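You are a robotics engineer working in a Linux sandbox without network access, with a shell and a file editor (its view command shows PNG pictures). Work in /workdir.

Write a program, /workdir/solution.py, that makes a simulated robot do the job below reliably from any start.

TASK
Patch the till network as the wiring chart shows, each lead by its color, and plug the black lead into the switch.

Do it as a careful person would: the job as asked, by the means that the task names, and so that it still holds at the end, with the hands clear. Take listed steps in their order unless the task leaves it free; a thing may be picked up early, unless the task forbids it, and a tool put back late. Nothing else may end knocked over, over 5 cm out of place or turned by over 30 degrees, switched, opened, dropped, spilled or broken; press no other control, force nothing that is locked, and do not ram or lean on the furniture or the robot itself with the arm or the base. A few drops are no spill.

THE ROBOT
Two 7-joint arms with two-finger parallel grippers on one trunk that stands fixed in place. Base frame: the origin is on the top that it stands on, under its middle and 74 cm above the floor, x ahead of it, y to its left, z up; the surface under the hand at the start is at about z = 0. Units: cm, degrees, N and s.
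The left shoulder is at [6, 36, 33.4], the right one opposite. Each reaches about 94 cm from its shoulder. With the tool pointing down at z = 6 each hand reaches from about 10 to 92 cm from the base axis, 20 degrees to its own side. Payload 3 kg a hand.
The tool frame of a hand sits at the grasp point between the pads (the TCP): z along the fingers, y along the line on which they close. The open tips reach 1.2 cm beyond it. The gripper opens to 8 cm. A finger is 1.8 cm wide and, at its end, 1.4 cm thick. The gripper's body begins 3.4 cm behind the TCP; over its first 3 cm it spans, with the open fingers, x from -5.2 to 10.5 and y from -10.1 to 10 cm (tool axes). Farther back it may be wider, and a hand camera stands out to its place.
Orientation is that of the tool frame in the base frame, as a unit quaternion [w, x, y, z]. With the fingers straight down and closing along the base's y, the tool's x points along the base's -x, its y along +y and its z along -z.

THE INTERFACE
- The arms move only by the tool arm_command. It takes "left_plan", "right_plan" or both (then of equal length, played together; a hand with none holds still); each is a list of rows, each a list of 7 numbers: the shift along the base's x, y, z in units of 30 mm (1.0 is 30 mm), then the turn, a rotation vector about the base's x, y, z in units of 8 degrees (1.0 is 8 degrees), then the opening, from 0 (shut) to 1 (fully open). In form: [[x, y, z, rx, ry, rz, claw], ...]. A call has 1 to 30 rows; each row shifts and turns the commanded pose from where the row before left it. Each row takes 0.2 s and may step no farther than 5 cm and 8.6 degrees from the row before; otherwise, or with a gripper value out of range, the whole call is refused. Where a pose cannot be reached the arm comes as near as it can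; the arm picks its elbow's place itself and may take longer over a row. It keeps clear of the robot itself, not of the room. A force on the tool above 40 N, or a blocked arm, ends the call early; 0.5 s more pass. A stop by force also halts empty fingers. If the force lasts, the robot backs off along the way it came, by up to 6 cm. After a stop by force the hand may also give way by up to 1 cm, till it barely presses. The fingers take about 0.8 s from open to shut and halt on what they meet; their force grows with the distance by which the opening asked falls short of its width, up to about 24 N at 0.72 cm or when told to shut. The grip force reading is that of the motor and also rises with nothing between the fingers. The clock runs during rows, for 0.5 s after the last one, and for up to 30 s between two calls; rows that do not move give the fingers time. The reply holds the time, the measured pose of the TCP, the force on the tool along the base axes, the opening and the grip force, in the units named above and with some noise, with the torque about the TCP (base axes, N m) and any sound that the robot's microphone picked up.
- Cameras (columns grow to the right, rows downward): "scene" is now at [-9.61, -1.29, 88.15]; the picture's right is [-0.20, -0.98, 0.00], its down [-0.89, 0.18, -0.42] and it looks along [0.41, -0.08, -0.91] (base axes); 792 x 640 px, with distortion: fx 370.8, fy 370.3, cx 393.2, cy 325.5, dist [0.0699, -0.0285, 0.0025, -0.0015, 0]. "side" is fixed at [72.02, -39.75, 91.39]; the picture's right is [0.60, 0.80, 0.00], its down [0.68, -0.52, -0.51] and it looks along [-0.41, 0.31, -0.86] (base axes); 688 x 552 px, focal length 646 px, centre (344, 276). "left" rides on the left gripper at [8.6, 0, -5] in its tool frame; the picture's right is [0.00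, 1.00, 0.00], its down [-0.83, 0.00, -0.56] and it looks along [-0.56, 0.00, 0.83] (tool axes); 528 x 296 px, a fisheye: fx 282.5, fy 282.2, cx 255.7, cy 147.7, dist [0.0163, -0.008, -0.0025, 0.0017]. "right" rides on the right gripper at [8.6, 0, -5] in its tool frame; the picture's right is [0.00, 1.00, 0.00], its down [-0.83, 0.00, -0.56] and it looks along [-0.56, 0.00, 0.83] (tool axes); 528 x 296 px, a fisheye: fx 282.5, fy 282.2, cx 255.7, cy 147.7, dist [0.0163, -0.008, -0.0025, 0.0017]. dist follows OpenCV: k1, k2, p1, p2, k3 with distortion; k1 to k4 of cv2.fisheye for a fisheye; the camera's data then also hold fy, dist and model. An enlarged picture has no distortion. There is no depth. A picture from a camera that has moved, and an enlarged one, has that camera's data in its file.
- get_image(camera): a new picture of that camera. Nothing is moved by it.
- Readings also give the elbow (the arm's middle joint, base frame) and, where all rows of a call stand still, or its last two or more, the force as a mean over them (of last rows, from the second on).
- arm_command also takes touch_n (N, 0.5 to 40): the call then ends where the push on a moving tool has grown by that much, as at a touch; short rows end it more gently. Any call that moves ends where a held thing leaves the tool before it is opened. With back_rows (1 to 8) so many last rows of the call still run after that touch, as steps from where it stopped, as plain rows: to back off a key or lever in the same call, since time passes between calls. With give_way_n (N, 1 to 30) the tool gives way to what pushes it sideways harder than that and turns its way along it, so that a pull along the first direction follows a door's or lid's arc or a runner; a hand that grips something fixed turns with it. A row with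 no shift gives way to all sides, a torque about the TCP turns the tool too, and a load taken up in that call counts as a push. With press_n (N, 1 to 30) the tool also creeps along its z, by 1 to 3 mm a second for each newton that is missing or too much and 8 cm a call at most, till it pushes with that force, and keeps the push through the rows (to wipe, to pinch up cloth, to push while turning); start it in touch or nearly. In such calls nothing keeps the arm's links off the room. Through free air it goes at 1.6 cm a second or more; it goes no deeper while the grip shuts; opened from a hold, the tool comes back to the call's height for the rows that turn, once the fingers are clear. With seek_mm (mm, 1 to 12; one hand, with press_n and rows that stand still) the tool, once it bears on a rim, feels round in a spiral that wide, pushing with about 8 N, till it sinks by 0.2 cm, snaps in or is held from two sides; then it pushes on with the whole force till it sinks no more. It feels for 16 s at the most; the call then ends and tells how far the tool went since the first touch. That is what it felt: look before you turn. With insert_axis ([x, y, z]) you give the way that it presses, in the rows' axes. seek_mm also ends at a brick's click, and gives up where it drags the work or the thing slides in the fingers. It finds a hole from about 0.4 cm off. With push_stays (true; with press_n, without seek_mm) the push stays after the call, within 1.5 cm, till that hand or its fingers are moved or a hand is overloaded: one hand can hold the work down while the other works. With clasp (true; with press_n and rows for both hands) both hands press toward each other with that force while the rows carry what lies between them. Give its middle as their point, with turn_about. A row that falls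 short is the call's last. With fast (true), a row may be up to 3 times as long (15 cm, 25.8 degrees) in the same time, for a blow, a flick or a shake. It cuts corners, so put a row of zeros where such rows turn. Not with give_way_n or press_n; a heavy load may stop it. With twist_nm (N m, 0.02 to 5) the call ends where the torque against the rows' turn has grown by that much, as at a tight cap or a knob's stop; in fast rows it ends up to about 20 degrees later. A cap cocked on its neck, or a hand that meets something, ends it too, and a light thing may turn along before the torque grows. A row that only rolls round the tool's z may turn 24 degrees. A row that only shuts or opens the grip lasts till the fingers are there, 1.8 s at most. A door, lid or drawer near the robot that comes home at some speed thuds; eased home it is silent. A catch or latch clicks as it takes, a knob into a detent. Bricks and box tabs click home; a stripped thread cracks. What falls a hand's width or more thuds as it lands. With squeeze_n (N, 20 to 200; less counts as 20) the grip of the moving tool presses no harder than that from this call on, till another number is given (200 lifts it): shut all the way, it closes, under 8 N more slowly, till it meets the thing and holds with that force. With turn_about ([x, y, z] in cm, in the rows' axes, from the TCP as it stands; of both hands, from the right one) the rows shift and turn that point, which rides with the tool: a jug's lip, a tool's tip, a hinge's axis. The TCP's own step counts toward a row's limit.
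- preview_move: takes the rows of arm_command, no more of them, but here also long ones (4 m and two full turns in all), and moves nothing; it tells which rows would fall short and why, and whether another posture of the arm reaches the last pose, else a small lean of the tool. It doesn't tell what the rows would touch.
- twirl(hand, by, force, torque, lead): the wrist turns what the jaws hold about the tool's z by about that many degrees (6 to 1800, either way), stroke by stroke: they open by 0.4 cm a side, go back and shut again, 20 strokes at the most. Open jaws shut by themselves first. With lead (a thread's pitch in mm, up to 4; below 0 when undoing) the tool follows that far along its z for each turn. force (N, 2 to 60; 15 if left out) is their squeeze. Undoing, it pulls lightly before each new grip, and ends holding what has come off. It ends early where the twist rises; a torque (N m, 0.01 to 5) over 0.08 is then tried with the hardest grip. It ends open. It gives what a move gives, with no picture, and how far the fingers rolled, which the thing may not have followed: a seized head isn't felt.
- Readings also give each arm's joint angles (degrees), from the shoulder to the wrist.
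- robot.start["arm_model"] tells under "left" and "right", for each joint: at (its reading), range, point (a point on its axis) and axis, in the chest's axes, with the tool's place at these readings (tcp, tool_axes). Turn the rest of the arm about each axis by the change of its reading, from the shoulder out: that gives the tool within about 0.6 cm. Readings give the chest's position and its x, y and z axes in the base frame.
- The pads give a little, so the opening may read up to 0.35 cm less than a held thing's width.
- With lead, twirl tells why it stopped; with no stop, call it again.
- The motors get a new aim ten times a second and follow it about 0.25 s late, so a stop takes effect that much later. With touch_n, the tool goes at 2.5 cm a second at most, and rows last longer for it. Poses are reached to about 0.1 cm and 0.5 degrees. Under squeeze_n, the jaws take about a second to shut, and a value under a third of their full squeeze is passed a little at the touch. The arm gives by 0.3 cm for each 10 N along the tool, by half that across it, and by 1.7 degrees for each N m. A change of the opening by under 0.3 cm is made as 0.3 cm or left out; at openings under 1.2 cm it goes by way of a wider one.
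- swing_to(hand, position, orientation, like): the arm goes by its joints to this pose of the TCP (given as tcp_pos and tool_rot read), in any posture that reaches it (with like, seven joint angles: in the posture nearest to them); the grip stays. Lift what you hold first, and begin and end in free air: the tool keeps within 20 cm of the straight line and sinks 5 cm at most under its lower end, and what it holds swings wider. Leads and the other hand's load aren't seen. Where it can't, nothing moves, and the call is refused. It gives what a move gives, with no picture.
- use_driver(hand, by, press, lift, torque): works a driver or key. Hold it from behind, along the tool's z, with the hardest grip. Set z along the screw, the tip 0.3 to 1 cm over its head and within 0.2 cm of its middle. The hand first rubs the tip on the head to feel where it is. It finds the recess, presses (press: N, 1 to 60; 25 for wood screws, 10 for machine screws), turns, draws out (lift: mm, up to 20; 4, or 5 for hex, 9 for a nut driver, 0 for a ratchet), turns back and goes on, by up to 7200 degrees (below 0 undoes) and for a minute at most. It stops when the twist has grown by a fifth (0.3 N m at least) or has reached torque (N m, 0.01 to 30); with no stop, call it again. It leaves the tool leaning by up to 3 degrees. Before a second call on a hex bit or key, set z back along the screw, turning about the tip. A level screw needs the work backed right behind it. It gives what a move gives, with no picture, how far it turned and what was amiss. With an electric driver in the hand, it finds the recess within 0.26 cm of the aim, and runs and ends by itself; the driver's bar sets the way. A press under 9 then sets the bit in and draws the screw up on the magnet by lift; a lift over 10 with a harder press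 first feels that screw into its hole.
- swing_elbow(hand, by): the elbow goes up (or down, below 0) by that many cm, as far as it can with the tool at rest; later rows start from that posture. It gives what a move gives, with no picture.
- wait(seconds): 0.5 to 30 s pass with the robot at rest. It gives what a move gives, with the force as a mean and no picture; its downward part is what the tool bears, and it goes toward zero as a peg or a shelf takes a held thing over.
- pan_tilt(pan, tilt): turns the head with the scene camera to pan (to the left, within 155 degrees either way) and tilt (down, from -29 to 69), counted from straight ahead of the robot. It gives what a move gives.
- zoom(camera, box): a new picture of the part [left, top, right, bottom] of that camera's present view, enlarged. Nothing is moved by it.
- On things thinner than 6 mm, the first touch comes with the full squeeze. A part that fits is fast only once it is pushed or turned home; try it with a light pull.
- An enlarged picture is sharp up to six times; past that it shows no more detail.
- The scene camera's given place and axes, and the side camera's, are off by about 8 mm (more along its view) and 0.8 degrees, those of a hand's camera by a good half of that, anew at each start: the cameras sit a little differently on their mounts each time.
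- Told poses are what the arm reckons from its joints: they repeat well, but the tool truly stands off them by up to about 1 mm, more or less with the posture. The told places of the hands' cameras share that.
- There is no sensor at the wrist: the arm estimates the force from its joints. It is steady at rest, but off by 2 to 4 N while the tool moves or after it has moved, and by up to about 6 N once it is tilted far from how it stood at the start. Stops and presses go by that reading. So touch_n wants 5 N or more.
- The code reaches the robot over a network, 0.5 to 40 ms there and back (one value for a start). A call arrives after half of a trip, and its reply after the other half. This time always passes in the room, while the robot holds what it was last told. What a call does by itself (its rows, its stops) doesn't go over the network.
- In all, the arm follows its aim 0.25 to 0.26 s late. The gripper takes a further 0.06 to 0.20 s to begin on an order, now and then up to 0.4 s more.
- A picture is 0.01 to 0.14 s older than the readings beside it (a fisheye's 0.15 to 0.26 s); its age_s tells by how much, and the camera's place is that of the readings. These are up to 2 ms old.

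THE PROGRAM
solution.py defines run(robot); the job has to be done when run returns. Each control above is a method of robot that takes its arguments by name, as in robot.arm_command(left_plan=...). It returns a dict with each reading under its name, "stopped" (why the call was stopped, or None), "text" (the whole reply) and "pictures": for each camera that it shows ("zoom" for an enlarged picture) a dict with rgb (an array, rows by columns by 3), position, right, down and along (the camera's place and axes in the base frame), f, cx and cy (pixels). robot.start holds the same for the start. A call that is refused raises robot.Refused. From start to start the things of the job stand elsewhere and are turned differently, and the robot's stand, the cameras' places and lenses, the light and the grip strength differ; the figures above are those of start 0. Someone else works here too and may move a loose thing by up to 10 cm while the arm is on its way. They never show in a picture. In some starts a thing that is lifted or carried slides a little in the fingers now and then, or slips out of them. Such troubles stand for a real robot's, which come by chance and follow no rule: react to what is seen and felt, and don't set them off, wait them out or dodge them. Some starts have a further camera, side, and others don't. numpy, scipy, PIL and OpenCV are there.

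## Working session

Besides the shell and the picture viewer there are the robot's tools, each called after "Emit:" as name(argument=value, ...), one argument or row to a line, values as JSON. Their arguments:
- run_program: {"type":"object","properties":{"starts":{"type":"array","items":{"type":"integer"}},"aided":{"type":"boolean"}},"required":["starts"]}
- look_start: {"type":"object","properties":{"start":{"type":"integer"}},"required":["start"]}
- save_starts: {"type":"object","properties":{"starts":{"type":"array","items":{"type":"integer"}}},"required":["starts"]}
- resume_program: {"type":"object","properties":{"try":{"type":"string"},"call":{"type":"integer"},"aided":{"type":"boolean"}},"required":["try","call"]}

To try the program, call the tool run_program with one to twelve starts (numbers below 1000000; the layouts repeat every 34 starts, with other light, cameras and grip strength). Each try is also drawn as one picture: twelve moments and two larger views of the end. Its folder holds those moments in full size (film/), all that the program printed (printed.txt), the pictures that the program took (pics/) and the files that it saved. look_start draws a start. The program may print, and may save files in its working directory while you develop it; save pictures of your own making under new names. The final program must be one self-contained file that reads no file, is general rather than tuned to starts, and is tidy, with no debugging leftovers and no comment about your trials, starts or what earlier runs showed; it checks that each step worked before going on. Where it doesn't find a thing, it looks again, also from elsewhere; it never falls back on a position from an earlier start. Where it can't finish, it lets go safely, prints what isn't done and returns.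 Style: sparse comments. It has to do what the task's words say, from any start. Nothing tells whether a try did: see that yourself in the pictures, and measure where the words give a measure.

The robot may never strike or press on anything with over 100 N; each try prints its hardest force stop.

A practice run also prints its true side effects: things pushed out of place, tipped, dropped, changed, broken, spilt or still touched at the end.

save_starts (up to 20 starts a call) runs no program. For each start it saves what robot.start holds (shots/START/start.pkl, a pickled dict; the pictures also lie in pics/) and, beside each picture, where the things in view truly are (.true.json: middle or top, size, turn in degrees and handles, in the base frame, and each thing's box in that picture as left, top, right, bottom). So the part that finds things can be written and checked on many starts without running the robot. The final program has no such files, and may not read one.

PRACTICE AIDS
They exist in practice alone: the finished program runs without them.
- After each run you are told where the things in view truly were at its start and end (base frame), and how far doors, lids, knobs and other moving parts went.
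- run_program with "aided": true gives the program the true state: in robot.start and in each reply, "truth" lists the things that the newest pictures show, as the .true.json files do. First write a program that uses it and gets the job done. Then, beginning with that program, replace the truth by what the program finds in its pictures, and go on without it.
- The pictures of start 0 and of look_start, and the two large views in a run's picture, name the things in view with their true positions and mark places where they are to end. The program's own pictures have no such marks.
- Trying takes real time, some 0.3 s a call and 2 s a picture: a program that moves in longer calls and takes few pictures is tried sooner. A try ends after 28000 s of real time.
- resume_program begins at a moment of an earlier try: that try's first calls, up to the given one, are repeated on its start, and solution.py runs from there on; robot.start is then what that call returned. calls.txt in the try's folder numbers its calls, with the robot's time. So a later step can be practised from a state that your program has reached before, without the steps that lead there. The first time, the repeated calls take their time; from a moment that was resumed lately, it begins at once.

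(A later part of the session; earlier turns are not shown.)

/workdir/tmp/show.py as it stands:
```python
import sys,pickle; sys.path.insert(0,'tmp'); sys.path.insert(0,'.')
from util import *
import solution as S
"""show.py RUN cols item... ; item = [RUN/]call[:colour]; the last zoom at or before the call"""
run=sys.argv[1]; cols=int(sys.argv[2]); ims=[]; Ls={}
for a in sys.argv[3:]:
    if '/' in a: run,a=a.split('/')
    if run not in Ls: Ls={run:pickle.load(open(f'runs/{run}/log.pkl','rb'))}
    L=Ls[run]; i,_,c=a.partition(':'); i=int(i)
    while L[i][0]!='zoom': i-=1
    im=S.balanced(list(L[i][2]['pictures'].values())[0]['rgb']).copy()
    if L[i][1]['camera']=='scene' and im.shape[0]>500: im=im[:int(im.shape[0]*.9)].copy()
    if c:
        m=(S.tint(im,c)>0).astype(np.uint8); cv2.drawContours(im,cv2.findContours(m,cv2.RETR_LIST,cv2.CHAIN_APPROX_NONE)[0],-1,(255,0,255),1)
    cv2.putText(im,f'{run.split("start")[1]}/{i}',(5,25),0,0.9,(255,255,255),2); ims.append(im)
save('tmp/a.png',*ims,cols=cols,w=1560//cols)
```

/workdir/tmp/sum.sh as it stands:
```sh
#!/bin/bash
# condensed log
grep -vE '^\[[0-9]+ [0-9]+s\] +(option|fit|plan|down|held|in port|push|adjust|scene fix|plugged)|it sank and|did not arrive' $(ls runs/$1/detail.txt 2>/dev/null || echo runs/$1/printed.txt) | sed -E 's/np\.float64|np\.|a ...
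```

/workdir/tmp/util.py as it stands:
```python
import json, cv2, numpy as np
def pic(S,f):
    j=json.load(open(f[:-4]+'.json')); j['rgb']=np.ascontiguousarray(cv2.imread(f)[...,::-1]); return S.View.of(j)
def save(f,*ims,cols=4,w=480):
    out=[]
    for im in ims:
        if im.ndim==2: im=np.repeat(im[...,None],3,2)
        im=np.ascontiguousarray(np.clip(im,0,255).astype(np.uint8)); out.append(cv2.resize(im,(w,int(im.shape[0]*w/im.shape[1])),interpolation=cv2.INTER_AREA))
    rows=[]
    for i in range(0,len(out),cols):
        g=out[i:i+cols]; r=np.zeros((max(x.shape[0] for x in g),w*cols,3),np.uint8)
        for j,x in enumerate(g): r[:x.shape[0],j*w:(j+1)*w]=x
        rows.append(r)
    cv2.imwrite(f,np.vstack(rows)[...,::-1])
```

Emit:
run_program(
  starts=[43,44,45,46,49,51,52,53,54,55,70,75],
)

```text
start 43: the program ran to its end; ended at 733 s after 402 calls; force stops 0; side effects: none; picture: runs/035_start43/film.png
truly, at the start (base frame, cm): yellow patch lead middle [28.3, 5.2, 0.3]; yellow plug middle [32.6, 28.5, 0.7], turned -5.0 degrees; yellow plug middle [22.5, -18.0, 0.7], turned 170.0 degrees; green patch lead middle [30.9, -6.8, 0.5]; green plug middle [27.7, 16.7, 0.8], turned 13.0 degrees; green plug middle [32.2, -30.6, 0.7], turned -176.0 degrees; red patch lead middle [29.8, 14.4, 0.4]; red plug middle [30.5, 38.3, 0.7], turned -1.0 degrees; red plug middle [27.1, -9.3, 0.7], turned 170.0 degrees; black power lead middle [25.8, -29.4, 0.6]; black plug middle [30.4, -25.0, 0.8], turned -72.0 degrees; wiring chart middle [55.6, -5.5, 13.3], turned -89.0 degrees; faucet lever middle [33.6, -40.2, 0.8], turned 0.0 degrees; chrome spout nut middle [38.6, -48.0, 0.6], turned -90.0 degrees; line laser power switch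 middle [93.4, -31.0, 44.4], turned to -0.0 degrees (shut 0.0, open 50.0)
truly, at the end (base frame, cm): yellow patch lead middle [24.8, 11.2, 2.0]; yellow plug middle [33.9, 27.1, 3.4], turned -89.0 degrees; yellow plug middle [33.8, -5.7, 3.4], turned -92.0 degrees; green patch lead middle [22.7, 14.3, 2.0]; green plug middle [33.9, 22.7, 3.4], turned -91.0 degrees; green plug middle [33.9, 2.7, 3.4], turned -89.0 degrees; red patch lead middle [23.4, 3.7, 1.5]; red plug middle [33.9, 18.3, 3.4], turned -90.0 degrees; red plug middle [33.9, -9.9, 3.4], turned -90.0 degrees; black power lead middle [26.0, -21.2, 1.4]; black plug middle [33.7, -15.7, 3.4], turned -90.0 degrees; chrome valve cover middle [38.6, -55.5, 1.6], turned -90.0 degrees; bonnet nut middle [30.8, -55.5, 0.8], turned -90.0 degrees; faucet leaflet middle [55.4, -78.0, 13.3], turned -90.0 degrees; red valve cartridge middle [30.8, -48.0, 2.7], turned -70.0 degrees; rubber valve seat middle [23.0, -55.5, 0.8], turned -90.0 degrees
truly, parts that move: line laser power switch turns from 0 (shut) to 50 (open) degrees: -0 at the start, -0 to -0 on the way, -0 at the end
All leads are plugged in as the chart shows.
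real 898 cpu 46 calls 403

start 44: the program ran to its end; ended at 1009 s after 552 calls; force stops 0; side effects: none; picture: runs/035_start44/film.png
truly, at the start (base frame, cm): yellow patch lead middle [22.5, 1.0, 0.4]; yellow plug middle [28.6, 24.1, 0.7], turned -20.0 degrees; yellow plug middle [17.9, -22.5, 0.7], turned 169.0 degrees; green patch lead middle [25.1, -6.1, 0.3]; green plug middle [29.5, 17.4, 0.7], turned -14.0 degrees; green plug middle [21.1, -29.6, 0.7], turned 171.0 degrees; red patch lead middle [29.6, 6.5, 0.3]; red plug middle [24.1, 29.7, 0.7], turned 11.0 degrees; red plug middle [35.2, -16.8, 0.7], turned -167.0 degrees; black power lead middle [31.0, -29.5, 0.6]; black plug middle [35.8, -25.3, 0.7], turned -73.0 degrees; wiring chart middle [60.6, 4.7, 13.3], turned -91.0 degrees; chrome spout nut middle [43.6, -48.0, 0.6], turned -90.0 degrees; chrome valve cover middle [43.6, -55.5, 1.6], turned -90.0 degrees; faucet lever middle [38.6, -40.2, 0.8], turned 0.0 degrees; red valve cartridge middle [35.8, -48.0, 2.7], turned -70.0 degrees
truly, at the end (base frame, cm): yellow patch lead middle [29.3, 10.4, 1.7]; yellow plug middle [38.9, 27.1, 3.4], turned -88.0 degrees; yellow plug middle [38.9, -5.7, 3.4], turned -92.0 degrees; green patch lead middle [26.8, 13.1, 2.1]; green plug middle [38.9, 22.7, 3.4], turned 91.0 degrees; green plug middle [38.9, 2.7, 3.4], turned 90.0 degrees; red patch lead middle [28.0, 4.3, 1.8]; red plug middle [38.8, 18.2, 3.4], turned -88.0 degrees; red plug middle [38.9, -9.9, 3.4], turned -92.0 degrees; black power lead middle [31.1, -21.5, 1.4]; black plug middle [38.7, -15.7, 3.4], turned -90.0 degrees; chrome valve cover middle [43.6, -55.5, 1.6], turned -90.0 degrees; bonnet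 nut middle [35.8, -55.5, 0.8], turned -90.0 degrees; swing spout middle [24.5, -77.8, 3.5], turned 0.0 degrees; rubber valve seat middle [28.0, -55.5, 0.8], turned -90.0 degrees; white bearing ring middle [26.0, -62.5, 0.4], turned -90.0 degrees
All leads are plugged in as the chart shows.
real 1173 cpu 65 calls 553

start 45: the program ran to its end; ended at 566 s after 315 calls; force stops 0; side effects: none; picture: runs/035_start45/film.png
truly, at the start (base frame, cm): yellow patch lead middle [25.6, 8.4, 0.3]; yellow plug middle [25.6, 32.3, 0.7], turned 0.0 degrees; yellow plug middle [25.6, -15.5, 0.7], turned 180.0 degrees; green patch lead middle [20.0, -5.1, 0.3]; green plug middle [22.4, 18.7, 0.7], turned -6.0 degrees; green plug middle [17.5, -28.9, 0.7], turned 174.0 degrees; red patch lead middle [38.0, 4.2, 0.3]; red plug middle [37.3, 28.0, 0.7], turned 2.0 degrees; red plug middle [38.7, -19.7, 0.7], turned -178.0 degrees; black power lead middle [29.8, -30.7, 0.6]; black plug middle [31.7, -26.0, 0.7], turned -68.0 degrees; wiring chart middle [61.7, 0.5, 13.3], turned -89.0 degrees; faucet lever middle [38.6, -40.2, 0.8], turned 0.0 degrees; chrome spout nut middle [43.6, -48.0, 0.6], turned -90.0 degrees; red valve cartridge middle [35.8, -48.0, 2.7], turned -70.0 degrees; chrome valve cover middle [43.6, -55.5, 1.6], turned -90.0 degrees
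truly, at the end (base frame, cm): yellow patch lead middle [29.5, 10.7, 2.1]; yellow plug middle [38.9, 27.1, 3.4], turned -90.0 degrees; yellow plug middle [38.9, -5.7, 3.4], turned -91.0 degrees; green patch lead middle [26.7, 12.3, 1.8]; green plug middle [38.9, 22.7, 3.4], turned -90.0 degrees; green plug middle [38.9, 2.7, 3.4], turned -90.0 degrees; red patch lead middle [28.2, 3.9, 1.6]; red plug middle [38.9, 18.3, 3.4], turned -89.0 degrees; red plug middle [38.9, -9.9, 3.4], turned -90.0 degrees; black power lead middle [31.0, -21.6, 1.6]; black plug middle [38.7, -15.7, 3.5], turned -89.0 degrees; chrome valve cover middle [43.6, -55.5, 1.6], turned -90.0 degrees; bonnet nut middle [35.8, -55.5, 0.8], turned -90.0 degrees; swing spout middle [24.5, -77.8, 3.5], turned 0.0 degrees; rubber valve seat middle [28.0, -55.5, 0.8], turned -90.0 degrees; white bearing ring middle [26.0, -62.5, 0.4], turned -90.0 degrees
truly, parts that move: line laser power switch turns from 0 (shut) to 50 (open) degrees: -0 at the start, -0 to -0 on the way, -0 at the end
All leads are plugged in as the chart shows.
real 655 cpu 38 calls 316

start 46: the program ran to its end; ended at 552 s after 298 calls; force stops 0; side effects: none; picture: runs/035_start46/film.png
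truly, at the start (base frame, cm): yellow patch lead middle [36.6, 15.1, 0.3]; yellow plug middle [35.6, 38.9, 0.7], turned 2.0 degrees; yellow plug middle [37.5, -8.8, 0.7], turned -178.0 degrees; green patch lead middle [19.0, 1.2, 0.3]; green plug middle [15.6, 24.8, 0.7], turned 8.0 degrees; green plug middle [22.4, -22.5, 0.7], turned -172.0 degrees; red patch lead middle [28.4, 11.3, 0.3]; red plug middle [25.3, 35.0, 0.7], turned 7.0 degrees; red plug middle [31.4, -12.4, 0.7], turned -173.0 degrees; black power lead middle [30.6, -27.9, 0.6]; black plug middle [35.4, -22.2, 0.7], turned -75.0 degrees; faucet lever middle [38.6, -40.2, 0.8], turned 0.0 degrees; chrome spout nut middle [43.6, -48.0, 0.6], turned -90.0 degrees; wiring chart middle [61.3, -0.5, 13.3], turned -88.0 degrees; red valve cartridge middle [35.8, -48.0, 2.7], turned -70.0 degrees; chrome valve cover middle [43.6, -55.5, 1.6], turned -90.0 degrees
truly, at the end (base frame, cm): yellow patch lead middle [29.6, 10.4, 1.7]; yellow plug middle [38.8, 27.1, 3.4], turned -88.0 degrees; yellow plug middle [38.9, -5.7, 3.4], turned -90.0 degrees; green patch lead middle [26.7, 12.4, 1.7]; green plug middle [38.9, 22.7, 3.4], turned -90.0 degrees; green plug middle [38.9, 2.7, 3.4], turned -91.0 degrees; red patch lead middle [28.1, 4.0, 1.6]; red plug middle [38.9, 18.3, 3.4], turned -90.0 degrees; red plug middle [38.9, -9.9, 3.4], turned -91.0 degrees; black power lead middle [31.2, -22.1, 1.4]; black plug middle [38.7, -15.7, 3.4], turned -90.0 degrees; chrome valve cover middle [43.6, -55.5, 1.6], turned -90.0 degrees; bonnet nut middle [35.8, -55.5, 0.8], turned -90.0 degrees; swing spout middle [24.5, -77.8, 3.5], turned 0.0 degrees; rubber valve seat middle [28.0, -55.5, 0.8], turned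 -90.0 degrees; white bearing ring middle [26.0, -62.5, 0.4], turned -90.0 degrees
truly, parts that move: line laser power switch turns from 0 (shut) to 50 (open) degrees: -0 at the start, -0 to -0 on the way, -0 at the end
All leads are plugged in as the chart shows.
real 607 cpu 32 calls 299

start 49: the program ran to its end; ended at 715 s after 388 calls; force stops 0; side effects: none; picture: runs/035_start49/film.png
truly, at the start (base frame, cm): yellow patch lead middle [36.0, 13.0, 0.3]; yellow plug middle [35.8, 36.9, 0.7], turned 0.0 degrees; yellow plug middle [36.1, -10.9, 0.7], turned -180.0 degrees; green patch lead middle [20.7, 3.1, 0.3]; green plug middle [18.9, 26.9, 0.7], turned 4.0 degrees; green plug middle [22.4, -20.8, 0.7], turned -176.0 degrees; red patch lead middle [31.6, 15.7, 0.3]; red plug middle [32.7, 39.6, 0.7], turned -3.0 degrees; red plug middle [30.4, -8.1, 0.7], turned 177.0 degrees; black power lead middle [30.4, -28.4, 0.6]; black plug middle [34.5, -22.2, 0.7], turned -69.0 degrees; wiring chart middle [61.7, 6.3, 13.3], turned -88.0 degrees; faucet lever middle [38.6, -40.2, 0.8], turned 0.0 degrees; chrome spout nut middle [43.6, -48.0, 0.6], turned -90.0 degrees; red valve cartridge middle [35.8, -48.0, 2.7], turned -70.0 degrees; chrome valve cover middle [43.6, -55.5, 1.6], turned -90.0 degrees
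truly, at the end (base frame, cm): yellow patch lead middle [29.5, 10.6, 1.6]; yellow plug middle [38.9, 27.1, 3.4], turned -88.0 degrees; yellow plug middle [38.9, -5.7, 3.4], turned -92.0 degrees; green patch lead middle [27.1, 13.6, 1.7]; green plug middle [38.9, 22.7, 3.4], turned -90.0 degrees; green plug middle [38.8, 2.7, 3.4], turned -89.0 degrees; red patch lead middle [28.1, 4.0, 1.6]; red plug middle [38.9, 18.3, 3.4], turned -89.0 degrees; red plug middle [38.8, -9.9, 3.4], turned -92.0 degrees; black power lead middle [31.1, -22.0, 1.4]; black plug middle [38.7, -15.7, 3.4], turned -90.0 degrees; chrome valve cover middle [43.6, -55.5, 1.6], turned -90.0 degrees; bonnet nut middle [35.8, -55.5, 0.8], turned -90.0 degrees; swing spout middle [24.5, -77.8, 3.5], turned 0.0 degrees; rubber valve seat middle [28.0, -55.5, 0.8], turned -90.0 degrees; white bearing ring middle [26.0, -62.5, 0.4], turned -90.0 degrees
truly, parts that move: line laser power switch turns from 0 (shut) to 50 (open) degrees: -0 at the start, -0 to -0 on the way, -0 at the end
All leads are plugged in as the chart shows.
real 793 cpu 47 calls 389

start 51: the program ran to its end; ended at 715 s after 379 calls; force stops 0; side effects: none; picture: runs/035_start51/film.png
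truly, at the start (base frame, cm): yellow patch lead middle [34.6, -7.7, 0.5]; yellow plug middle [37.9, 15.5, 0.7], turned 3.0 degrees; yellow plug middle [27.6, -30.4, 0.7], turned 165.0 degrees; green patch lead middle [15.0, -13.5, 0.3]; green plug middle [9.9, 9.8, 0.7], turned 12.0 degrees; green plug middle [20.0, -36.9, 0.7], turned -168.0 degrees; red patch lead middle [34.5, -3.6, 0.3]; red plug middle [29.6, 19.7, 0.7], turned 4.0 degrees; red plug middle [38.3, -27.1, 0.7], turned 178.0 degrees; black power lead middle [30.3, -39.8, 0.6]; black plug middle [33.9, -35.4, 0.7], turned -72.0 degrees; wiring chart middle [60.9, -10.6, 13.3], turned -90.0 degrees; faucet lever middle [38.6, -50.2, 0.8], turned 0.0 degrees; red valve cartridge middle [35.8, -58.0, 2.7], turned -70.0 degrees; chrome spout nut middle [43.6, -58.0, 0.6], turned -90.0 degrees; blue index button middle [28.0, -58.0, 0.6], turned -90.0 degrees
truly, at the end (base frame, cm): yellow patch lead middle [29.6, 0.5, 1.6]; yellow plug middle [38.9, 17.1, 3.4], turned -88.0 degrees; yellow plug middle [38.9, -15.7, 3.4], turned -91.0 degrees; green patch lead middle [26.7, 2.2, 1.7]; green plug middle [38.9, 12.7, 3.4], turned -90.0 degrees; green plug middle [38.9, -7.3, 3.4], turned -89.0 degrees; red patch lead middle [28.1, -5.9, 1.6]; red plug middle [38.9, 8.3, 3.4], turned -89.0 degrees; red plug middle [38.9, -19.9, 3.4], turned -92.0 degrees; black power lead middle [31.1, -31.5, 1.4]; black plug middle [38.7, -25.7, 3.4], turned -90.0 degrees; red valve cartridge middle [35.8, -58.0, 2.7], turned -70.0 degrees; chrome valve cover middle [43.6, -65.5, 1.6], turned -90.0 degrees; bonnet nut middle [35.8, -65.5, 0.8], turned -90.0 degrees; rubber valve seat middle [28.0, -65.5, 0.8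], turned -90.0 degrees; blue index button middle [28.0, -58.0, 0.6], turned -90.0 degrees
truly, parts that move: line laser power switch turns from 0 (shut) to 50 (open) degrees: -0 at the start, -0 to -0 on the way, -0 at the end
All leads are plugged in as the chart shows.
real 783 cpu 41 calls 380

start 52: the program ran to its end; ended at 975 s after 506 calls; force stops 0; side effects: none; picture: runs/035_start52/film.png
truly, at the start (base frame, cm): yellow patch lead middle [38.4, 28.0, 0.3]; yellow plug middle [37.8, 51.9, 0.7], turned 2.0 degrees; yellow plug middle [38.7, 4.1, 0.7], turned -180.0 degrees; green patch lead middle [16.5, 6.9, 0.3]; green plug middle [21.2, 30.3, 0.7], turned -12.0 degrees; green plug middle [11.6, -16.5, 0.7], turned 168.0 degrees; red patch lead middle [33.2, 16.8, 0.3]; red plug middle [34.1, 40.6, 0.7], turned 3.0 degrees; red plug middle [29.8, -6.8, 0.7], turned 170.0 degrees; black power lead middle [31.3, -19.3, 0.6]; black plug middle [36.7, -14.9, 0.7], turned -72.0 degrees; wiring chart middle [61.9, 6.5, 13.3], turned -89.0 degrees; faucet lever middle [38.6, -30.2, 0.8], turned 0.0 degrees; chrome spout nut middle [43.6, -38.0, 0.6], turned -90.0 degrees; red valve cartridge middle [35.8, -38.0, 2.7], turned -70.0 degrees
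truly, at the end (base frame, cm): yellow patch lead middle [29.6, 20.5, 1.6]; yellow plug middle [38.9, 37.0, 3.4], turned -88.0 degrees; yellow plug middle [38.9, 4.3, 3.4], turned -91.0 degrees; green patch lead middle [27.3, 20.8, 1.5]; green plug middle [38.9, 32.7, 3.4], turned -90.0 degrees; green plug middle [38.9, 12.7, 3.4], turned -89.0 degrees; red patch lead middle [29.4, 12.2, 2.2]; red plug middle [38.9, 28.3, 3.4], turned -90.0 degrees; red plug middle [38.9, 0.1, 3.4], turned -91.0 degrees; black power lead middle [31.2, -11.7, 1.3]; black plug middle [38.7, -5.7, 3.4], turned -90.0 degrees; swing spout middle [24.5, -67.8, 3.5], turned 0.0 degrees; faucet leaflet middle [60.4, -68.0, 13.3], turned -90.0 degrees; white bearing ring middle [26.0, -52.5, 0.4], turned -90.0 degrees; chrome valve cover middle [43.6, -45.5, 1.6], turned -90.0 degrees; bonnet nut middle [35.8, -45.5, 0.8], turned -90.0 degrees
truly, parts that move: line laser power switch turns from 0 (shut) to 50 (open) degrees: -0 at the start, -0 to -0 on the way, -0 at the end
All leads are plugged in as the chart shows.
real 1119 cpu 64 calls 507

start 53: the program ran to its end; ended at 657 s after 361 calls; force stops 0; side effects: none; picture: runs/035_start53/film.png
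truly, at the start (base frame, cm): yellow patch lead middle [31.8, -8.2, 0.3]; yellow plug middle [37.2, 15.1, 0.7], turned -13.0 degrees; yellow plug middle [26.4, -31.5, 0.7], turned 167.0 degrees; green patch lead middle [19.3, -2.9, 0.3]; green plug middle [16.9, 20.9, 0.7], turned 6.0 degrees; green plug middle [21.6, -26.7, 0.7], turned -174.0 degrees; red patch lead middle [25.5, -1.6, 0.3]; red plug middle [21.6, 22.0, 0.7], turned 9.0 degrees; red plug middle [29.5, -25.1, 0.7], turned -168.0 degrees; black power lead middle [29.7, -38.7, 0.6]; black plug middle [32.7, -32.9, 0.7], turned -72.0 degrees; wiring chart middle [61.3, -7.3, 13.3], turned -92.0 degrees; faucet lever middle [38.6, -50.2, 0.8], turned 0.0 degrees; red valve cartridge middle [35.8, -58.0, 2.7], turned -70.0 degrees; chrome spout nut middle [43.6, -58.0, 0.6], turned -90.0 degrees; blue index button middle [28.0, -58.0, 0.6], turned -90.0 degrees
truly, at the end (base frame, cm): yellow patch lead middle [29.4, 0.6, 2.0]; yellow plug middle [38.9, 17.1, 3.4], turned -88.0 degrees; yellow plug middle [38.9, -15.7, 3.4], turned -92.0 degrees; green patch lead middle [26.7, 2.4, 1.8]; green plug middle [38.9, 12.7, 3.4], turned -90.0 degrees; green plug middle [38.9, -7.3, 3.4], turned -90.0 degrees; red patch lead middle [28.1, -5.9, 1.6]; red plug middle [38.9, 8.3, 3.4], turned -89.0 degrees; red plug middle [38.8, -19.9, 3.4], turned -91.0 degrees; black power lead middle [31.1, -32.0, 1.4]; black plug middle [38.7, -25.7, 3.4], turned -90.0 degrees; red valve cartridge middle [35.8, -58.0, 2.7], turned -70.0 degrees; chrome valve cover middle [43.6, -65.5, 1.6], turned -90.0 degrees; bonnet nut middle [35.8, -65.5, 0.8], turned -90.0 degrees; rubber valve seat middle [28.0, -65.5,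 0.8], turned -90.0 degrees; blue index button middle [28.0, -58.0, 0.6], turned -90.0 degrees
truly, parts that move: line laser power switch turns from 0 (shut) to 50 (open) degrees: -0 at the start, -0 to -0 on the way, -0 at the end
All leads are plugged in as the chart shows.
real 751 cpu 42 calls 362

start 54: the program ran to its end; ended at 775 s after 444 calls; force stops 0; side effects: none; picture: runs/035_start54/film.png
truly, at the start (base frame, cm): yellow patch lead middle [23.2, -2.0, 0.3]; yellow plug middle [28.9, 21.0, 0.7], turned -6.0 degrees; yellow plug middle [16.4, -24.8, 0.7], turned 166.0 degrees; green patch lead middle [22.5, 8.4, 0.5]; green plug middle [21.6, 32.1, 0.7], turned -8.0 degrees; green plug middle [28.0, -14.7, 0.7], turned -163.0 degrees; red patch lead middle [33.4, 16.3, 0.3]; red plug middle [35.5, 40.1, 0.7], turned -5.0 degrees; red plug middle [31.2, -7.5, 0.7], turned 175.0 degrees; black power lead middle [30.6, -29.4, 0.6]; black plug middle [34.3, -23.6, 0.7], turned -62.0 degrees; wiring chart middle [61.3, 3.9, 13.3], turned -93.0 degrees; faucet lever middle [38.6, -40.2, 0.8], turned 0.0 degrees; chrome spout nut middle [43.6, -48.0, 0.6], turned -90.0 degrees; red valve cartridge middle [35.8, -48.0, 2.7], turned -70.0 degrees; chrome valve cover middle [43.6, -55.5, 1.6], turned -90.0 degrees
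truly, at the end (base frame, cm): yellow patch lead middle [29.3, 10.7, 2.1]; yellow plug middle [38.9, 27.1, 3.4], turned -88.0 degrees; yellow plug middle [38.9, -5.7, 3.4], turned -92.0 degrees; green patch lead middle [29.7, 12.4, 3.9]; green plug middle [38.9, 22.7, 3.4], turned 90.0 degrees; green plug middle [38.9, 2.7, 3.4], turned -90.0 degrees; red patch lead middle [28.1, 3.9, 1.6]; red plug middle [38.9, 18.3, 3.4], turned -88.0 degrees; red plug middle [38.9, -9.9, 3.4], turned -90.0 degrees; black power lead middle [31.0, -21.4, 1.5]; black plug middle [38.7, -15.7, 3.5], turned -91.0 degrees; chrome valve cover middle [43.6, -55.5, 1.6], turned -90.0 degrees; bonnet nut middle [35.8, -55.5, 0.8], turned -90.0 degrees; swing spout middle [24.5, -77.8, 3.5], turned 0.0 degrees; rubber valve seat middle [28.0, -55.5, 0.8], turned -90.0 degrees; white bearing ring middle [26.0, -62.5, 0.4], turned -90.0 degrees
All leads are plugged in as the chart shows.
real 1025 cpu 49 calls 445

start 55: the program ran to its end; ended at 851 s after 453 calls; force stops 0; side effects: none; picture: runs/035_start55/film.png
truly, at the start (base frame, cm): yellow patch lead middle [26.8, -0.4, 0.5]; yellow plug middle [31.8, 22.7, 0.7], turned -6.0 degrees; yellow plug middle [21.4, -23.6, 0.7], turned 174.0 degrees; green patch lead middle [13.7, 0.5, 0.3]; green plug middle [18.1, 24.0, 0.7], turned -11.0 degrees; green plug middle [9.3, -23.0, 0.7], turned 169.0 degrees; red patch lead middle [28.1, 4.3, 0.3]; red plug middle [25.5, 28.1, 0.7], turned 1.0 degrees; red plug middle [30.6, -19.5, 0.7], turned -179.0 degrees; black power lead middle [24.8, -35.5, 0.6]; black plug middle [26.6, -30.8, 0.7], turned -69.0 degrees; wiring chart middle [57.1, -2.6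, 13.3], turned -89.0 degrees; line laser power switch middle [93.4, -36.0, 44.4], turned to -0.0 degrees (shut 0.0, open 50.0); chrome spout nut middle [38.6, -53.0, 0.6], turned -90.0 degrees; faucet lever middle [33.6, -45.2, 0.8], turned 0.0 degrees; chrome valve cover middle [38.6, -60.5, 1.6], turned -90.0 degrees
truly, at the end (base frame, cm): yellow patch lead middle [24.5, 5.4, 1.6]; yellow plug middle [33.9, 22.1, 3.4], turned -89.0 degrees; yellow plug middle [33.9, -10.7, 3.4], turned -92.0 degrees; green patch lead middle [21.7, 7.1, 1.7]; green plug middle [33.9, 17.7, 3.4], turned -89.0 degrees; green plug middle [33.8, -2.3, 3.4], turned -90.0 degrees; red patch lead middle [23.1, -1.0, 1.6]; red plug middle [33.8, 13.3, 3.4], turned -89.0 degrees; red plug middle [33.8, -14.9, 3.4], turned -92.0 degrees; black power lead middle [26.1, -26.6, 1.5]; black plug middle [33.7, -20.7, 3.4], turned -89.0 degrees; chrome valve cover middle [38.6, -60.5, 1.6], turned -90.0 degrees; bonnet nut middle [30.8, -60.5, 0.8], turned -90.0 degrees; red valve cartridge middle [30.8, -53.0, 2.7], turned -70.0 degrees; chrome spout nut middle [38.6, -53.0, 0.6], turned -90.0 degrees; rubber valve seat middle [23.0, -60.5, 0.8], turned -90.0 degrees
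truly, parts that move: line laser power switch turns from 0 (shut) to 50 (open) degrees: -0 at the start, -0 to -0 on the way, -0 at the end
All leads are plugged in as the chart shows.
real 991 cpu 49 calls 454

start 70: the program ran to its end; ended at 656 s after 370 calls; force stops 0; side effects: none; picture: runs/035_start70/film.png
truly, at the start (base frame, cm): yellow patch lead middle [25.9, 3.6, 0.3]; yellow plug middle [27.5, 27.4, 0.7], turned -4.0 degrees; yellow plug middle [24.2, -20.3, 0.7], turned 176.0 degrees; green patch lead middle [19.9, -3.1, 0.3]; green plug middle [16.8, 20.6, 0.7], turned 7.0 degrees; green plug middle [22.9, -26.8, 0.7], turned -173.0 degrees; red patch lead middle [36.1, -6.2, 0.3]; red plug middle [33.5, 17.6, 0.7], turned 6.0 degrees; red plug middle [38.6, -29.9, 0.7], turned -174.0 degrees; black power lead middle [29.6, -40.9, 0.6]; black plug middle [30.9, -36.9, 0.7], turned -76.0 degrees; wiring chart middle [61.5, -7.6, 13.3], turned -91.0 degrees; faucet lever middle [38.6, -50.2, 0.8], turned 0.0 degrees; red valve cartridge middle [35.8, -58.0, 2.7], turned -70.0 degrees; chrome spout nut middle [43.6, -58.0, 0.6], turned -90.0 degrees; chrome valve cover middle [43.6, -65.5, 1.6], turned -90.0 degrees
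truly, at the end (base frame, cm): yellow patch lead middle [29.5, 0.7, 2.0]; yellow plug middle [38.9, 17.1, 3.4], turned -89.0 degrees; yellow plug middle [38.9, -15.7, 3.4], turned -91.0 degrees; green patch lead middle [26.7, 2.2, 1.8]; green plug middle [38.9, 12.7, 3.4], turned -90.0 degrees; green plug middle [38.9, -7.3, 3.4], turned -90.0 degrees; red patch lead middle [28.2, -6.0, 1.5]; red plug middle [38.9, 8.3, 3.4], turned -89.0 degrees; red plug middle [38.9, -19.9, 3.4], turned -91.0 degrees; black power lead middle [31.1, -31.9, 1.5]; black plug middle [38.7, -25.7, 3.4], turned -90.0 degrees; red valve cartridge middle [35.8, -58.0, 2.7], turned -70.0 degrees; chrome valve cover middle [43.6, -65.5, 1.6], turned -90.0 degrees; bonnet nut middle [35.8, -65.5, 0.8], turned -90.0 degrees; rubber valve seat middle [28.0, -65.5, 0.8], turned -90.0 degrees; blue index button middle [28.0, -58.0, 0.6], turned -90.0 degrees
truly, parts that move: line laser power switch turns from 0 (shut) to 50 (open) degrees: -0 at the start, -0 to -0 on the way, -0 at the end
All leads are plugged in as the chart shows.
real 782 cpu 42 calls 371

start 75: the program ran to its end; ended at 646 s after 354 calls; force stops 0; side effects: none; picture: runs/035_start75/film.png
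truly, at the start (base frame, cm): yellow patch lead middle [32.3, -29.1, 0.3]; yellow plug middle [17.5, -10.4, 0.7], turned 38.0 degrees; yellow plug middle [47.2, -47.9, 0.7], turned -141.0 degrees; green patch lead middle [24.1, -23.3, 0.4]; green plug middle [7.0, -6.6, 0.7], turned 44.0 degrees; green plug middle [42.1, -39.0, 0.7], turned -125.0 degrees; red patch lead middle [30.4, -11.0, 0.3]; red plug middle [11.8, 4.0, 0.7], turned 51.0 degrees; red plug middle [49.0, -26.0, 0.7], turned -129.0 degrees; black power lead middle [54.0, -40.0, 0.6]; black plug middle [52.6, -32.1, 0.7], turned -30.0 degrees; wiring chart middle [56.3, 3.0, 13.3], turned -43.0 degrees; blue index button middle [67.9, -56.5, 0.6], turned -45.0 degrees
truly, at the end (base frame, cm): yellow patch lead middle [27.6, -14.2, 2.0]; yellow plug middle [22.5, 4.2, 3.4], turned -43.0 degrees; yellow plug middle [45.7, -18.9, 3.4], turned -45.0 degrees; green patch lead middle [24.5, -15.0, 1.7]; green plug middle [25.6, 1.1, 3.4], turned -45.0 degrees; green plug middle [39.8, -13.0, 3.4], turned -45.0 degrees; red patch lead middle [31.3, -19.8, 1.6]; red plug middle [28.7, -2.0, 3.4], turned -44.0 degrees; red plug middle [48.6, -21.9, 3.4], turned -46.0 degrees; black power lead middle [51.7, -35.9, 1.4]; black plug middle [52.6, -26.1, 3.4], turned -45.0 degrees
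All leads are plugged in as the chart shows.
real 764 cpu 41 calls 355
```

```bash
cd /workdir; for r in runs/035_*; do echo "== $r $(grep -c ' DO ' $r/detail.txt)"; grep -E 'thud|left the tool|looking again|BUG|REFUSED|force on the tool' $r/detail.txt | cut -c1-130; done; tmp/sum.sh 035_start44 130 | grep -vE 'snagged|width'; tmp/sum.sh 035_start52 130 | grep -vE 'snagged|width'
```

```text
== runs/035_start43 13
   # 82 stopped in row 6 (right hand): the force on the tool changed by as much as was asked []
the red lead cannot be taken that way; looking again
   # 226 stopped in row 23 (left hand): the force on the tool changed by as much as was asked []
the red lead cannot be taken that way; looking again
== runs/035_start44 19
   # 194 stopped in row 7 (right hand): the force on the tool changed by as much as was asked []
the right arm did not arrive (stopped in row 7 (right hand): the force on the tool changed by as much as was asked; the commanded 
   # 282 stopped in row 4 (right hand): the force on the tool changed by as much as was asked []
the right arm did not arrive (stopped in row 4 (right hand): the force on the tool changed by as much as was asked; the commanded 
   # 283 stopped in row 2 (right hand): the force on the tool changed by as much as was asked []
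   # 304 stopped in row 6 (left hand): the force on the tool changed by as much as was asked []
   # 305 stopped in row 2 (left hand): the force on the tool changed by as much as was asked []
the fingers did not get down to the green lead; looking again
the green lead cannot be taken that way; looking again
the green lead cannot be taken that way; looking again
== runs/035_start45 9
   # 55 stopped in row 6 (right hand): the force on the tool changed by as much as was asked []
== runs/035_start46 8
== runs/035_start49 17
the yellow lead cannot be taken that way; looking again
the right arm cannot get there; looking again
the right arm cannot get there; looking again
the right arm cannot get there; looking again
the right arm cannot get there; looking again
the right arm cannot get there; looking again
the right arm cannot get there; looking again
== runs/035_start51 11
   # 85 stopped in row 7 (left hand): the force on the tool changed by as much as was asked []
   # 159 stopped in row 6 (left hand): the force on the tool changed by as much as was asked []
   # 250 stopped in row 6 (left hand): the held thing left the tool []
the left arm did not arrive (stopped in row 6 (left hand): the held thing left the tool; the commanded pose is now the measured on
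== runs/035_start52 16
the red lead cannot be taken that way; looking again
== runs/035_start53 11
the red lead cannot be taken that way; looking again
   # 232 stopped in row 15 (left hand): the held thing left the tool []
the left arm did not arrive (stopped in row 15 (left hand): the held thing left the tool; the commanded pose is now the measured o
== runs/035_start54 13
   # 107 stopped in row 7 (right hand): the held thing left the tool []
the right arm did not arrive (stopped in row 7 (right hand): the held thing left the tool; the commanded pose is now the measured 
== runs/035_start55 12
the yellow plug does not go into TILL; looking again
   # 154 stopped in row 7 (right hand): the force on the tool changed by as much as was asked []
== runs/035_start70 10
== runs/035_start75 10
the yellow lead cannot be taken that way; looking again
   # 191 stopped in row 2 (right hand): the force on the tool changed by as much as was asked []
[44 58s] DO red 2 plug right [-15. 2. 2. 101. 14. 0.] True
[65 96s] depth 1.358 pitch 0 True [ 1.86 -0.03 0.06 -0.74 -1.23 2.13] [-3.7 -2.3 0.1] []
[70 115s] DO red 7 plug left [ -3. -46. 2. -73. 0. 13.] True
[91 149s] depth 1.341 pitch 0 True [ 1.84 -0.04 0.12 -0.05 -2.38 -0.34] [-1.9 0.5 -0.8] []
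[96 166s] DO yellow 0 plug right [-10. -4. 2. 71. 7. -5.] True
[117 195s] depth 1.15 pitch 0 False [ 1.65 0.03 -0. 0.2 -1.19 -0.31] [-2.4 -0.2 0.5] []
 # 118 None ['heard: snap']
[125 220s] DO yellow 6 plug left [ -19. -39. 2. -106. 0. 0.] True
[146 254s] depth 0.994 pitch 0 False [ 1.49 -0.06 0. 0. -2.1 0.42] [-1.9 -1.4 0.4] []
 # 147 None ['heard: snap']
[154 279s] DO green 1 cable right [-17. -34. 1. 81. 0. 0.] False
[167 295s] destinations 0 200 [-15. -8. 75.] 8.8 0.83
[179 324s] DO green 1 cable right [-16. -22. 1. 67. 0. 0.] False
[192 341s] destinations 0 200 [-15. -8. 55.] 4.6 0.85
 # 194  7 (right hand): the force on the tool changed by as much as was asked []
[217 390s] DO green 1 cable right [-20. -28. 1. 60. 0. 0.] False
[230 408s] destinations 0 200 [-15. -8. 73.] 7.9 0.82
[242 436s] DO green 1 cable left [ -19. -28. 1. -119. 0. 0.] False
[255 453s] destinations 0 200 [-15. -10. 67.] 8.1 0.78
[267 480s] DO green 1 plug right [-11. -13. 2. 50. 0. 0.] True
[280 501s] destinations 0 200 [-17. -10. 52.] 1.8 0.95
 # 282  4 (right hand): the force on the tool changed by as much as was asked []
 # 283  2 (right hand): the force on the tool changed by as much as was asked []
[293 530s] DO green 1 plug left [-11. -13. 2. 52. 0. 0.] True
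 # 304  6 (left hand): the force on the tool changed by as much as was asked []
 # 305  2 (left hand): the force on the tool changed by as much as was asked []
the fingers did not get down to the green lead
[309 563s] DO green 1 cable right [-19. -29. 1. 66. 0. 0.] False
[322 581s] destinations 0 200 [-17. -10. 66.] 7.7 0.93
[334 609s] DO green 1 plug right [-11. -14. 2. 228. 0. 0.] False
the green lead cannot be taken that way
[346 637s] DO green 1 cable right [-20. -27. 1. 240. 0. 0.] False
[359 655s] destinations 0 200 [-15. -10. 62.] 7.6 0.78
[371 684s] DO green 1 plug right [-11. -14. 2. 43. 0. 0.] True
the green lead cannot be taken that way
[382 712s] DO green 1 cable right [-20. -25. 1. 60. 0. 0.] False
[395 729s] destinations 0 200 [-17. -10. 73.] 7.8 0.92
[407 756s] DO green 1 plug left [ -11. -14. 2. -130. 0. 0.] False
[420 773s] destinations 0 200 [-19. -16. 56.] 5.6 0.97
[432 803s] DO green 1 plug right [-19. -17. 1. 55. 0. 0.] True
[453 837s] depth 1.432 pitch 0 True [ 1.93 -0.05 -0.03 0.04 -1. 0.11] [-2.7 -1.8 -0.4] []
[458 856s] DO green 4 plug left [-23. -39. 1. -96. 0. 0.] True
[479 891s] depth 1.475 pitch 0 True [ 1.97 -0.01 -0.06 -0.47 -0.49 0.69] [-1. 0.1 -0.7] []
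[504 933s] DO black 8 plug left [ -4. -53. 1. 12. 0. 0.] True
[525 966s] depth 1.054 pitch 0 True [ 1.55 -0.01 0.03 -0.14 -1.51 0.57] [-1.2 1.3 0.5] []
All leads are plugged in as the chart shows.
real 1173 cpu 65 calls 553
[44 64s] DO yellow 0 plug left [-2. 14. 1. 91. 0. 0.] True
[62 94s] destinations 0 200 [-5. 14. 77.] 4.3 1.00
[73 126s] DO yellow 0 plug left [-5. 13. 1. 77. 0. 0.] True
[93 167s] depth 1.303 pitch 3 True [ 1.8 -0.01 0.38 -0.11 -1.8 -0.95] [-2.1 -2.7 -0.5] []
[97 186s] DO yellow 6 cable right [-10. -21. 1. 135. 0. 0.] False
[110 205s] destinations 0 144 [-15. -36. -89.] 7.4 1.00
[122 234s] DO yellow 6 plug left [ -8. -32. 2. -50. 0. 5.] True
[143 269s] depth 1.279 pitch 0 True [ 1.78 0.01 0.01 -0.26 -1.14 0.56] [-2.9 -1.2 0.9] []
[148 286s] DO red 7 plug left [-10. -43. 2. -99. 0. 9.] True
[169 316s] depth 1.183 pitch 0 True [ 1.68 0.06 0.21 0.06 -3.69 -0.48] [-1.2 -1. -0.4] []
[174 335s] DO red 2 slide right [-8. -5. 1. 0. 0. 0.] False
[189 354s] slid [-1.69 0.08 0.21] [-3.2 -0.3 4.5]
[198 388s] DO green 4 plug left [ -28. -53. 1. -101. 7. 0.] True
[219 434s] depth 1.151 pitch 0 True [ 1.65 0.02 0.15 -0.62 -2.74 -1.13] [-2.8 -1.4 0.4] []
[230 460s] DO green 1 cable right [-20. -20. 1. 122. 0. 0.] False
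[242 474s] pulls [[-13.27 -37.28 2.96 173.47 0. 0. ]]
[259 518s] DO green 1 cable right [-28. -24. 1. 125. 0. 0.] False
[272 535s] destinations 0 200 [ -5. -10. 15.] 19.7 0.79
[289 582s] DO green 1 cable right [-18. -15. 1. 72. 12. 0.] False
[302 598s] destinations 0 200 [ -5. -10. 19.] 9.9 0.70
[319 641s] DO green 1 plug right [-12. -4. 2. 43. 0. 5.] True
[340 672s] depth 1.389 pitch 0 True [ 1.89 0.04 0.1 0.17 -2.78 -1.26] [-1.1 -1. -0.1] []
[350 704s] DO red 2 cable right [-14. -28. 1. 104. 0. 0.] False
[362 717s] pulls [[-10.3 -47.64 2.96 182.13 0. 0. ]]
[374 748s] DO red 2 plug right [-14. -20. 2. 50. 0. 0.] True
the red lead cannot be taken that way
[385 776s] DO red 2 cable right [-19. -26. 1. 60. 0. 0.] False
[398 792s] destinations 0 200 [-19. -24. 49.] 6.0 0.87
[410 820s] DO red 2 plug right [-26. -19. 2. 89. 14. 0.] True
[431 855s] depth 1.237 pitch 0 True [ 1.74 0.03 0.08 0.78 -2.12 -0.85] [-1.5 0.1 -0.9] []
[458 901s] DO black 8 plug left [ -3. -52. 1. 14. 0. 0.] True
[479 932s] depth 1.095 pitch 0 True [ 1.6 0.02 0. -0.02 -1.94 0.38] [-1.8 -0.4 -0.4] []
All leads are plugged in as the chart shows.
real 1119 cpu 64 calls 507
```

```bash
cd /workdir; tmp/sum.sh 035_start49 130 | grep -vE 'snagged|width'; python3 tmp/show.py 035_start44 3 154 179 217 267 289 378
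```

```text
[44 57s] DO yellow 0 plug left [-3. 9. 1. 88. 0. 0.] True
the yellow lead cannot be taken that way
[54 85s] DO yellow 6 plug left [ -3. -37. 2. -88. 0. 13.] True
[74 119s] depth 1.503 pitch 0 True [ 2. -0.05 -0.13 -0.8 -0.59 2.53] [-0.1 -0.1 -0.7] []
[79 137s] DO yellow 0 plug right [-3. 5. 2. 67. 0. -9.] True
[99 170s] depth 1.107 pitch 0 False [ 1.61 -0.08 0.05 0.51 -1.79 1.4 ] [-1.6 0.9 -0.6] []
 # 100 None ['heard: snap']
[107 194s] DO red 2 plug right [-7. 12. 1. 88. 7. 0.] True
[128 230s] depth 1.38 pitch 0 True [ 1.88 -0.05 -0. -0.02 -0.22 -0.38] [-2.1 1.8 1.4] []
[133 248s] DO red 7 plug left [ -8. -43. 2. -51. 0. 9.] True
[154 279s] depth 1.343 pitch 0 True [ 1.84 -0.01 -0.05 -0.42 -1.46 1.17] [ 1.7 -1.2 -1.6] []
[159 296s] DO green 4 plug left [-17. -47. 1. -85. 0. 0.] True
[180 334s] depth 1.512 pitch 0 True [ 2.01 -0.11 -0.08 -0.26 -0.54 0.45] [ 0.5 -0.4 -0.7] []
[185 352s] DO green 1 cable right [-22. -12. 1. 98. 0. 0.] False
[197 366s] pulls [[-24.26 -29.56 2.96 134.25 0. 0. ]]
[209 396s] DO green 1 plug right [-35. -11. 1. 94. 7. 0.] True
the right arm cannot get there
[215 407s] DO green 1 plug right [-35. -11. 1. 94. 7. 0.] True
the right arm cannot get there
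[221 418s] DO green 1 plug right [-35. -11. 2. 274. -20. 0.] False
the right arm cannot get there
[227 430s] DO green 1 cable right [-34. -15. 1. 277. 0. 0.] False
the right arm cannot get there
[233 443s] DO green 1 cable right [-34. -15. 1. 112. 0. 0.] False
the right arm cannot get there
[239 454s] DO green 1 plug right [-35. -11. 1. 94. 7. 0.] True
the right arm cannot get there
[245 465s] DO green 1 cable left [ -27. -27. 1. -220. 0. 0.] False
[257 480s] pulls [[ -14.24 -40.31 2.96 -183.25 0. 0. ]]
[269 511s] DO green 1 cable left [ -29. -39. 1. -172. 0. 0.] False
[282 527s] destinations 0 200 [-21. -32. 74.] 22.9 0.96
[294 560s] DO green 1 plug right [-26. -34. 1. 104. 0. 0.] True
[315 602s] depth 1.471 pitch 0 True [ 1.97 -0.04 0.01 -0.43 -1.46 -0.19] [-3.8 1.7 0.6] []
[340 642s] DO black 8 plug left [ -6. -50. 1. 21. 0. 0.] True
[361 671s] depth 0.969 pitch 0 True [ 1.47 -0.04 0.05 -0.24 -1.28 0.52] [ 1.6 -1.1 -2.6] []
All leads are plugged in as the chart shows.
real 793 cpu 47 calls 389
```

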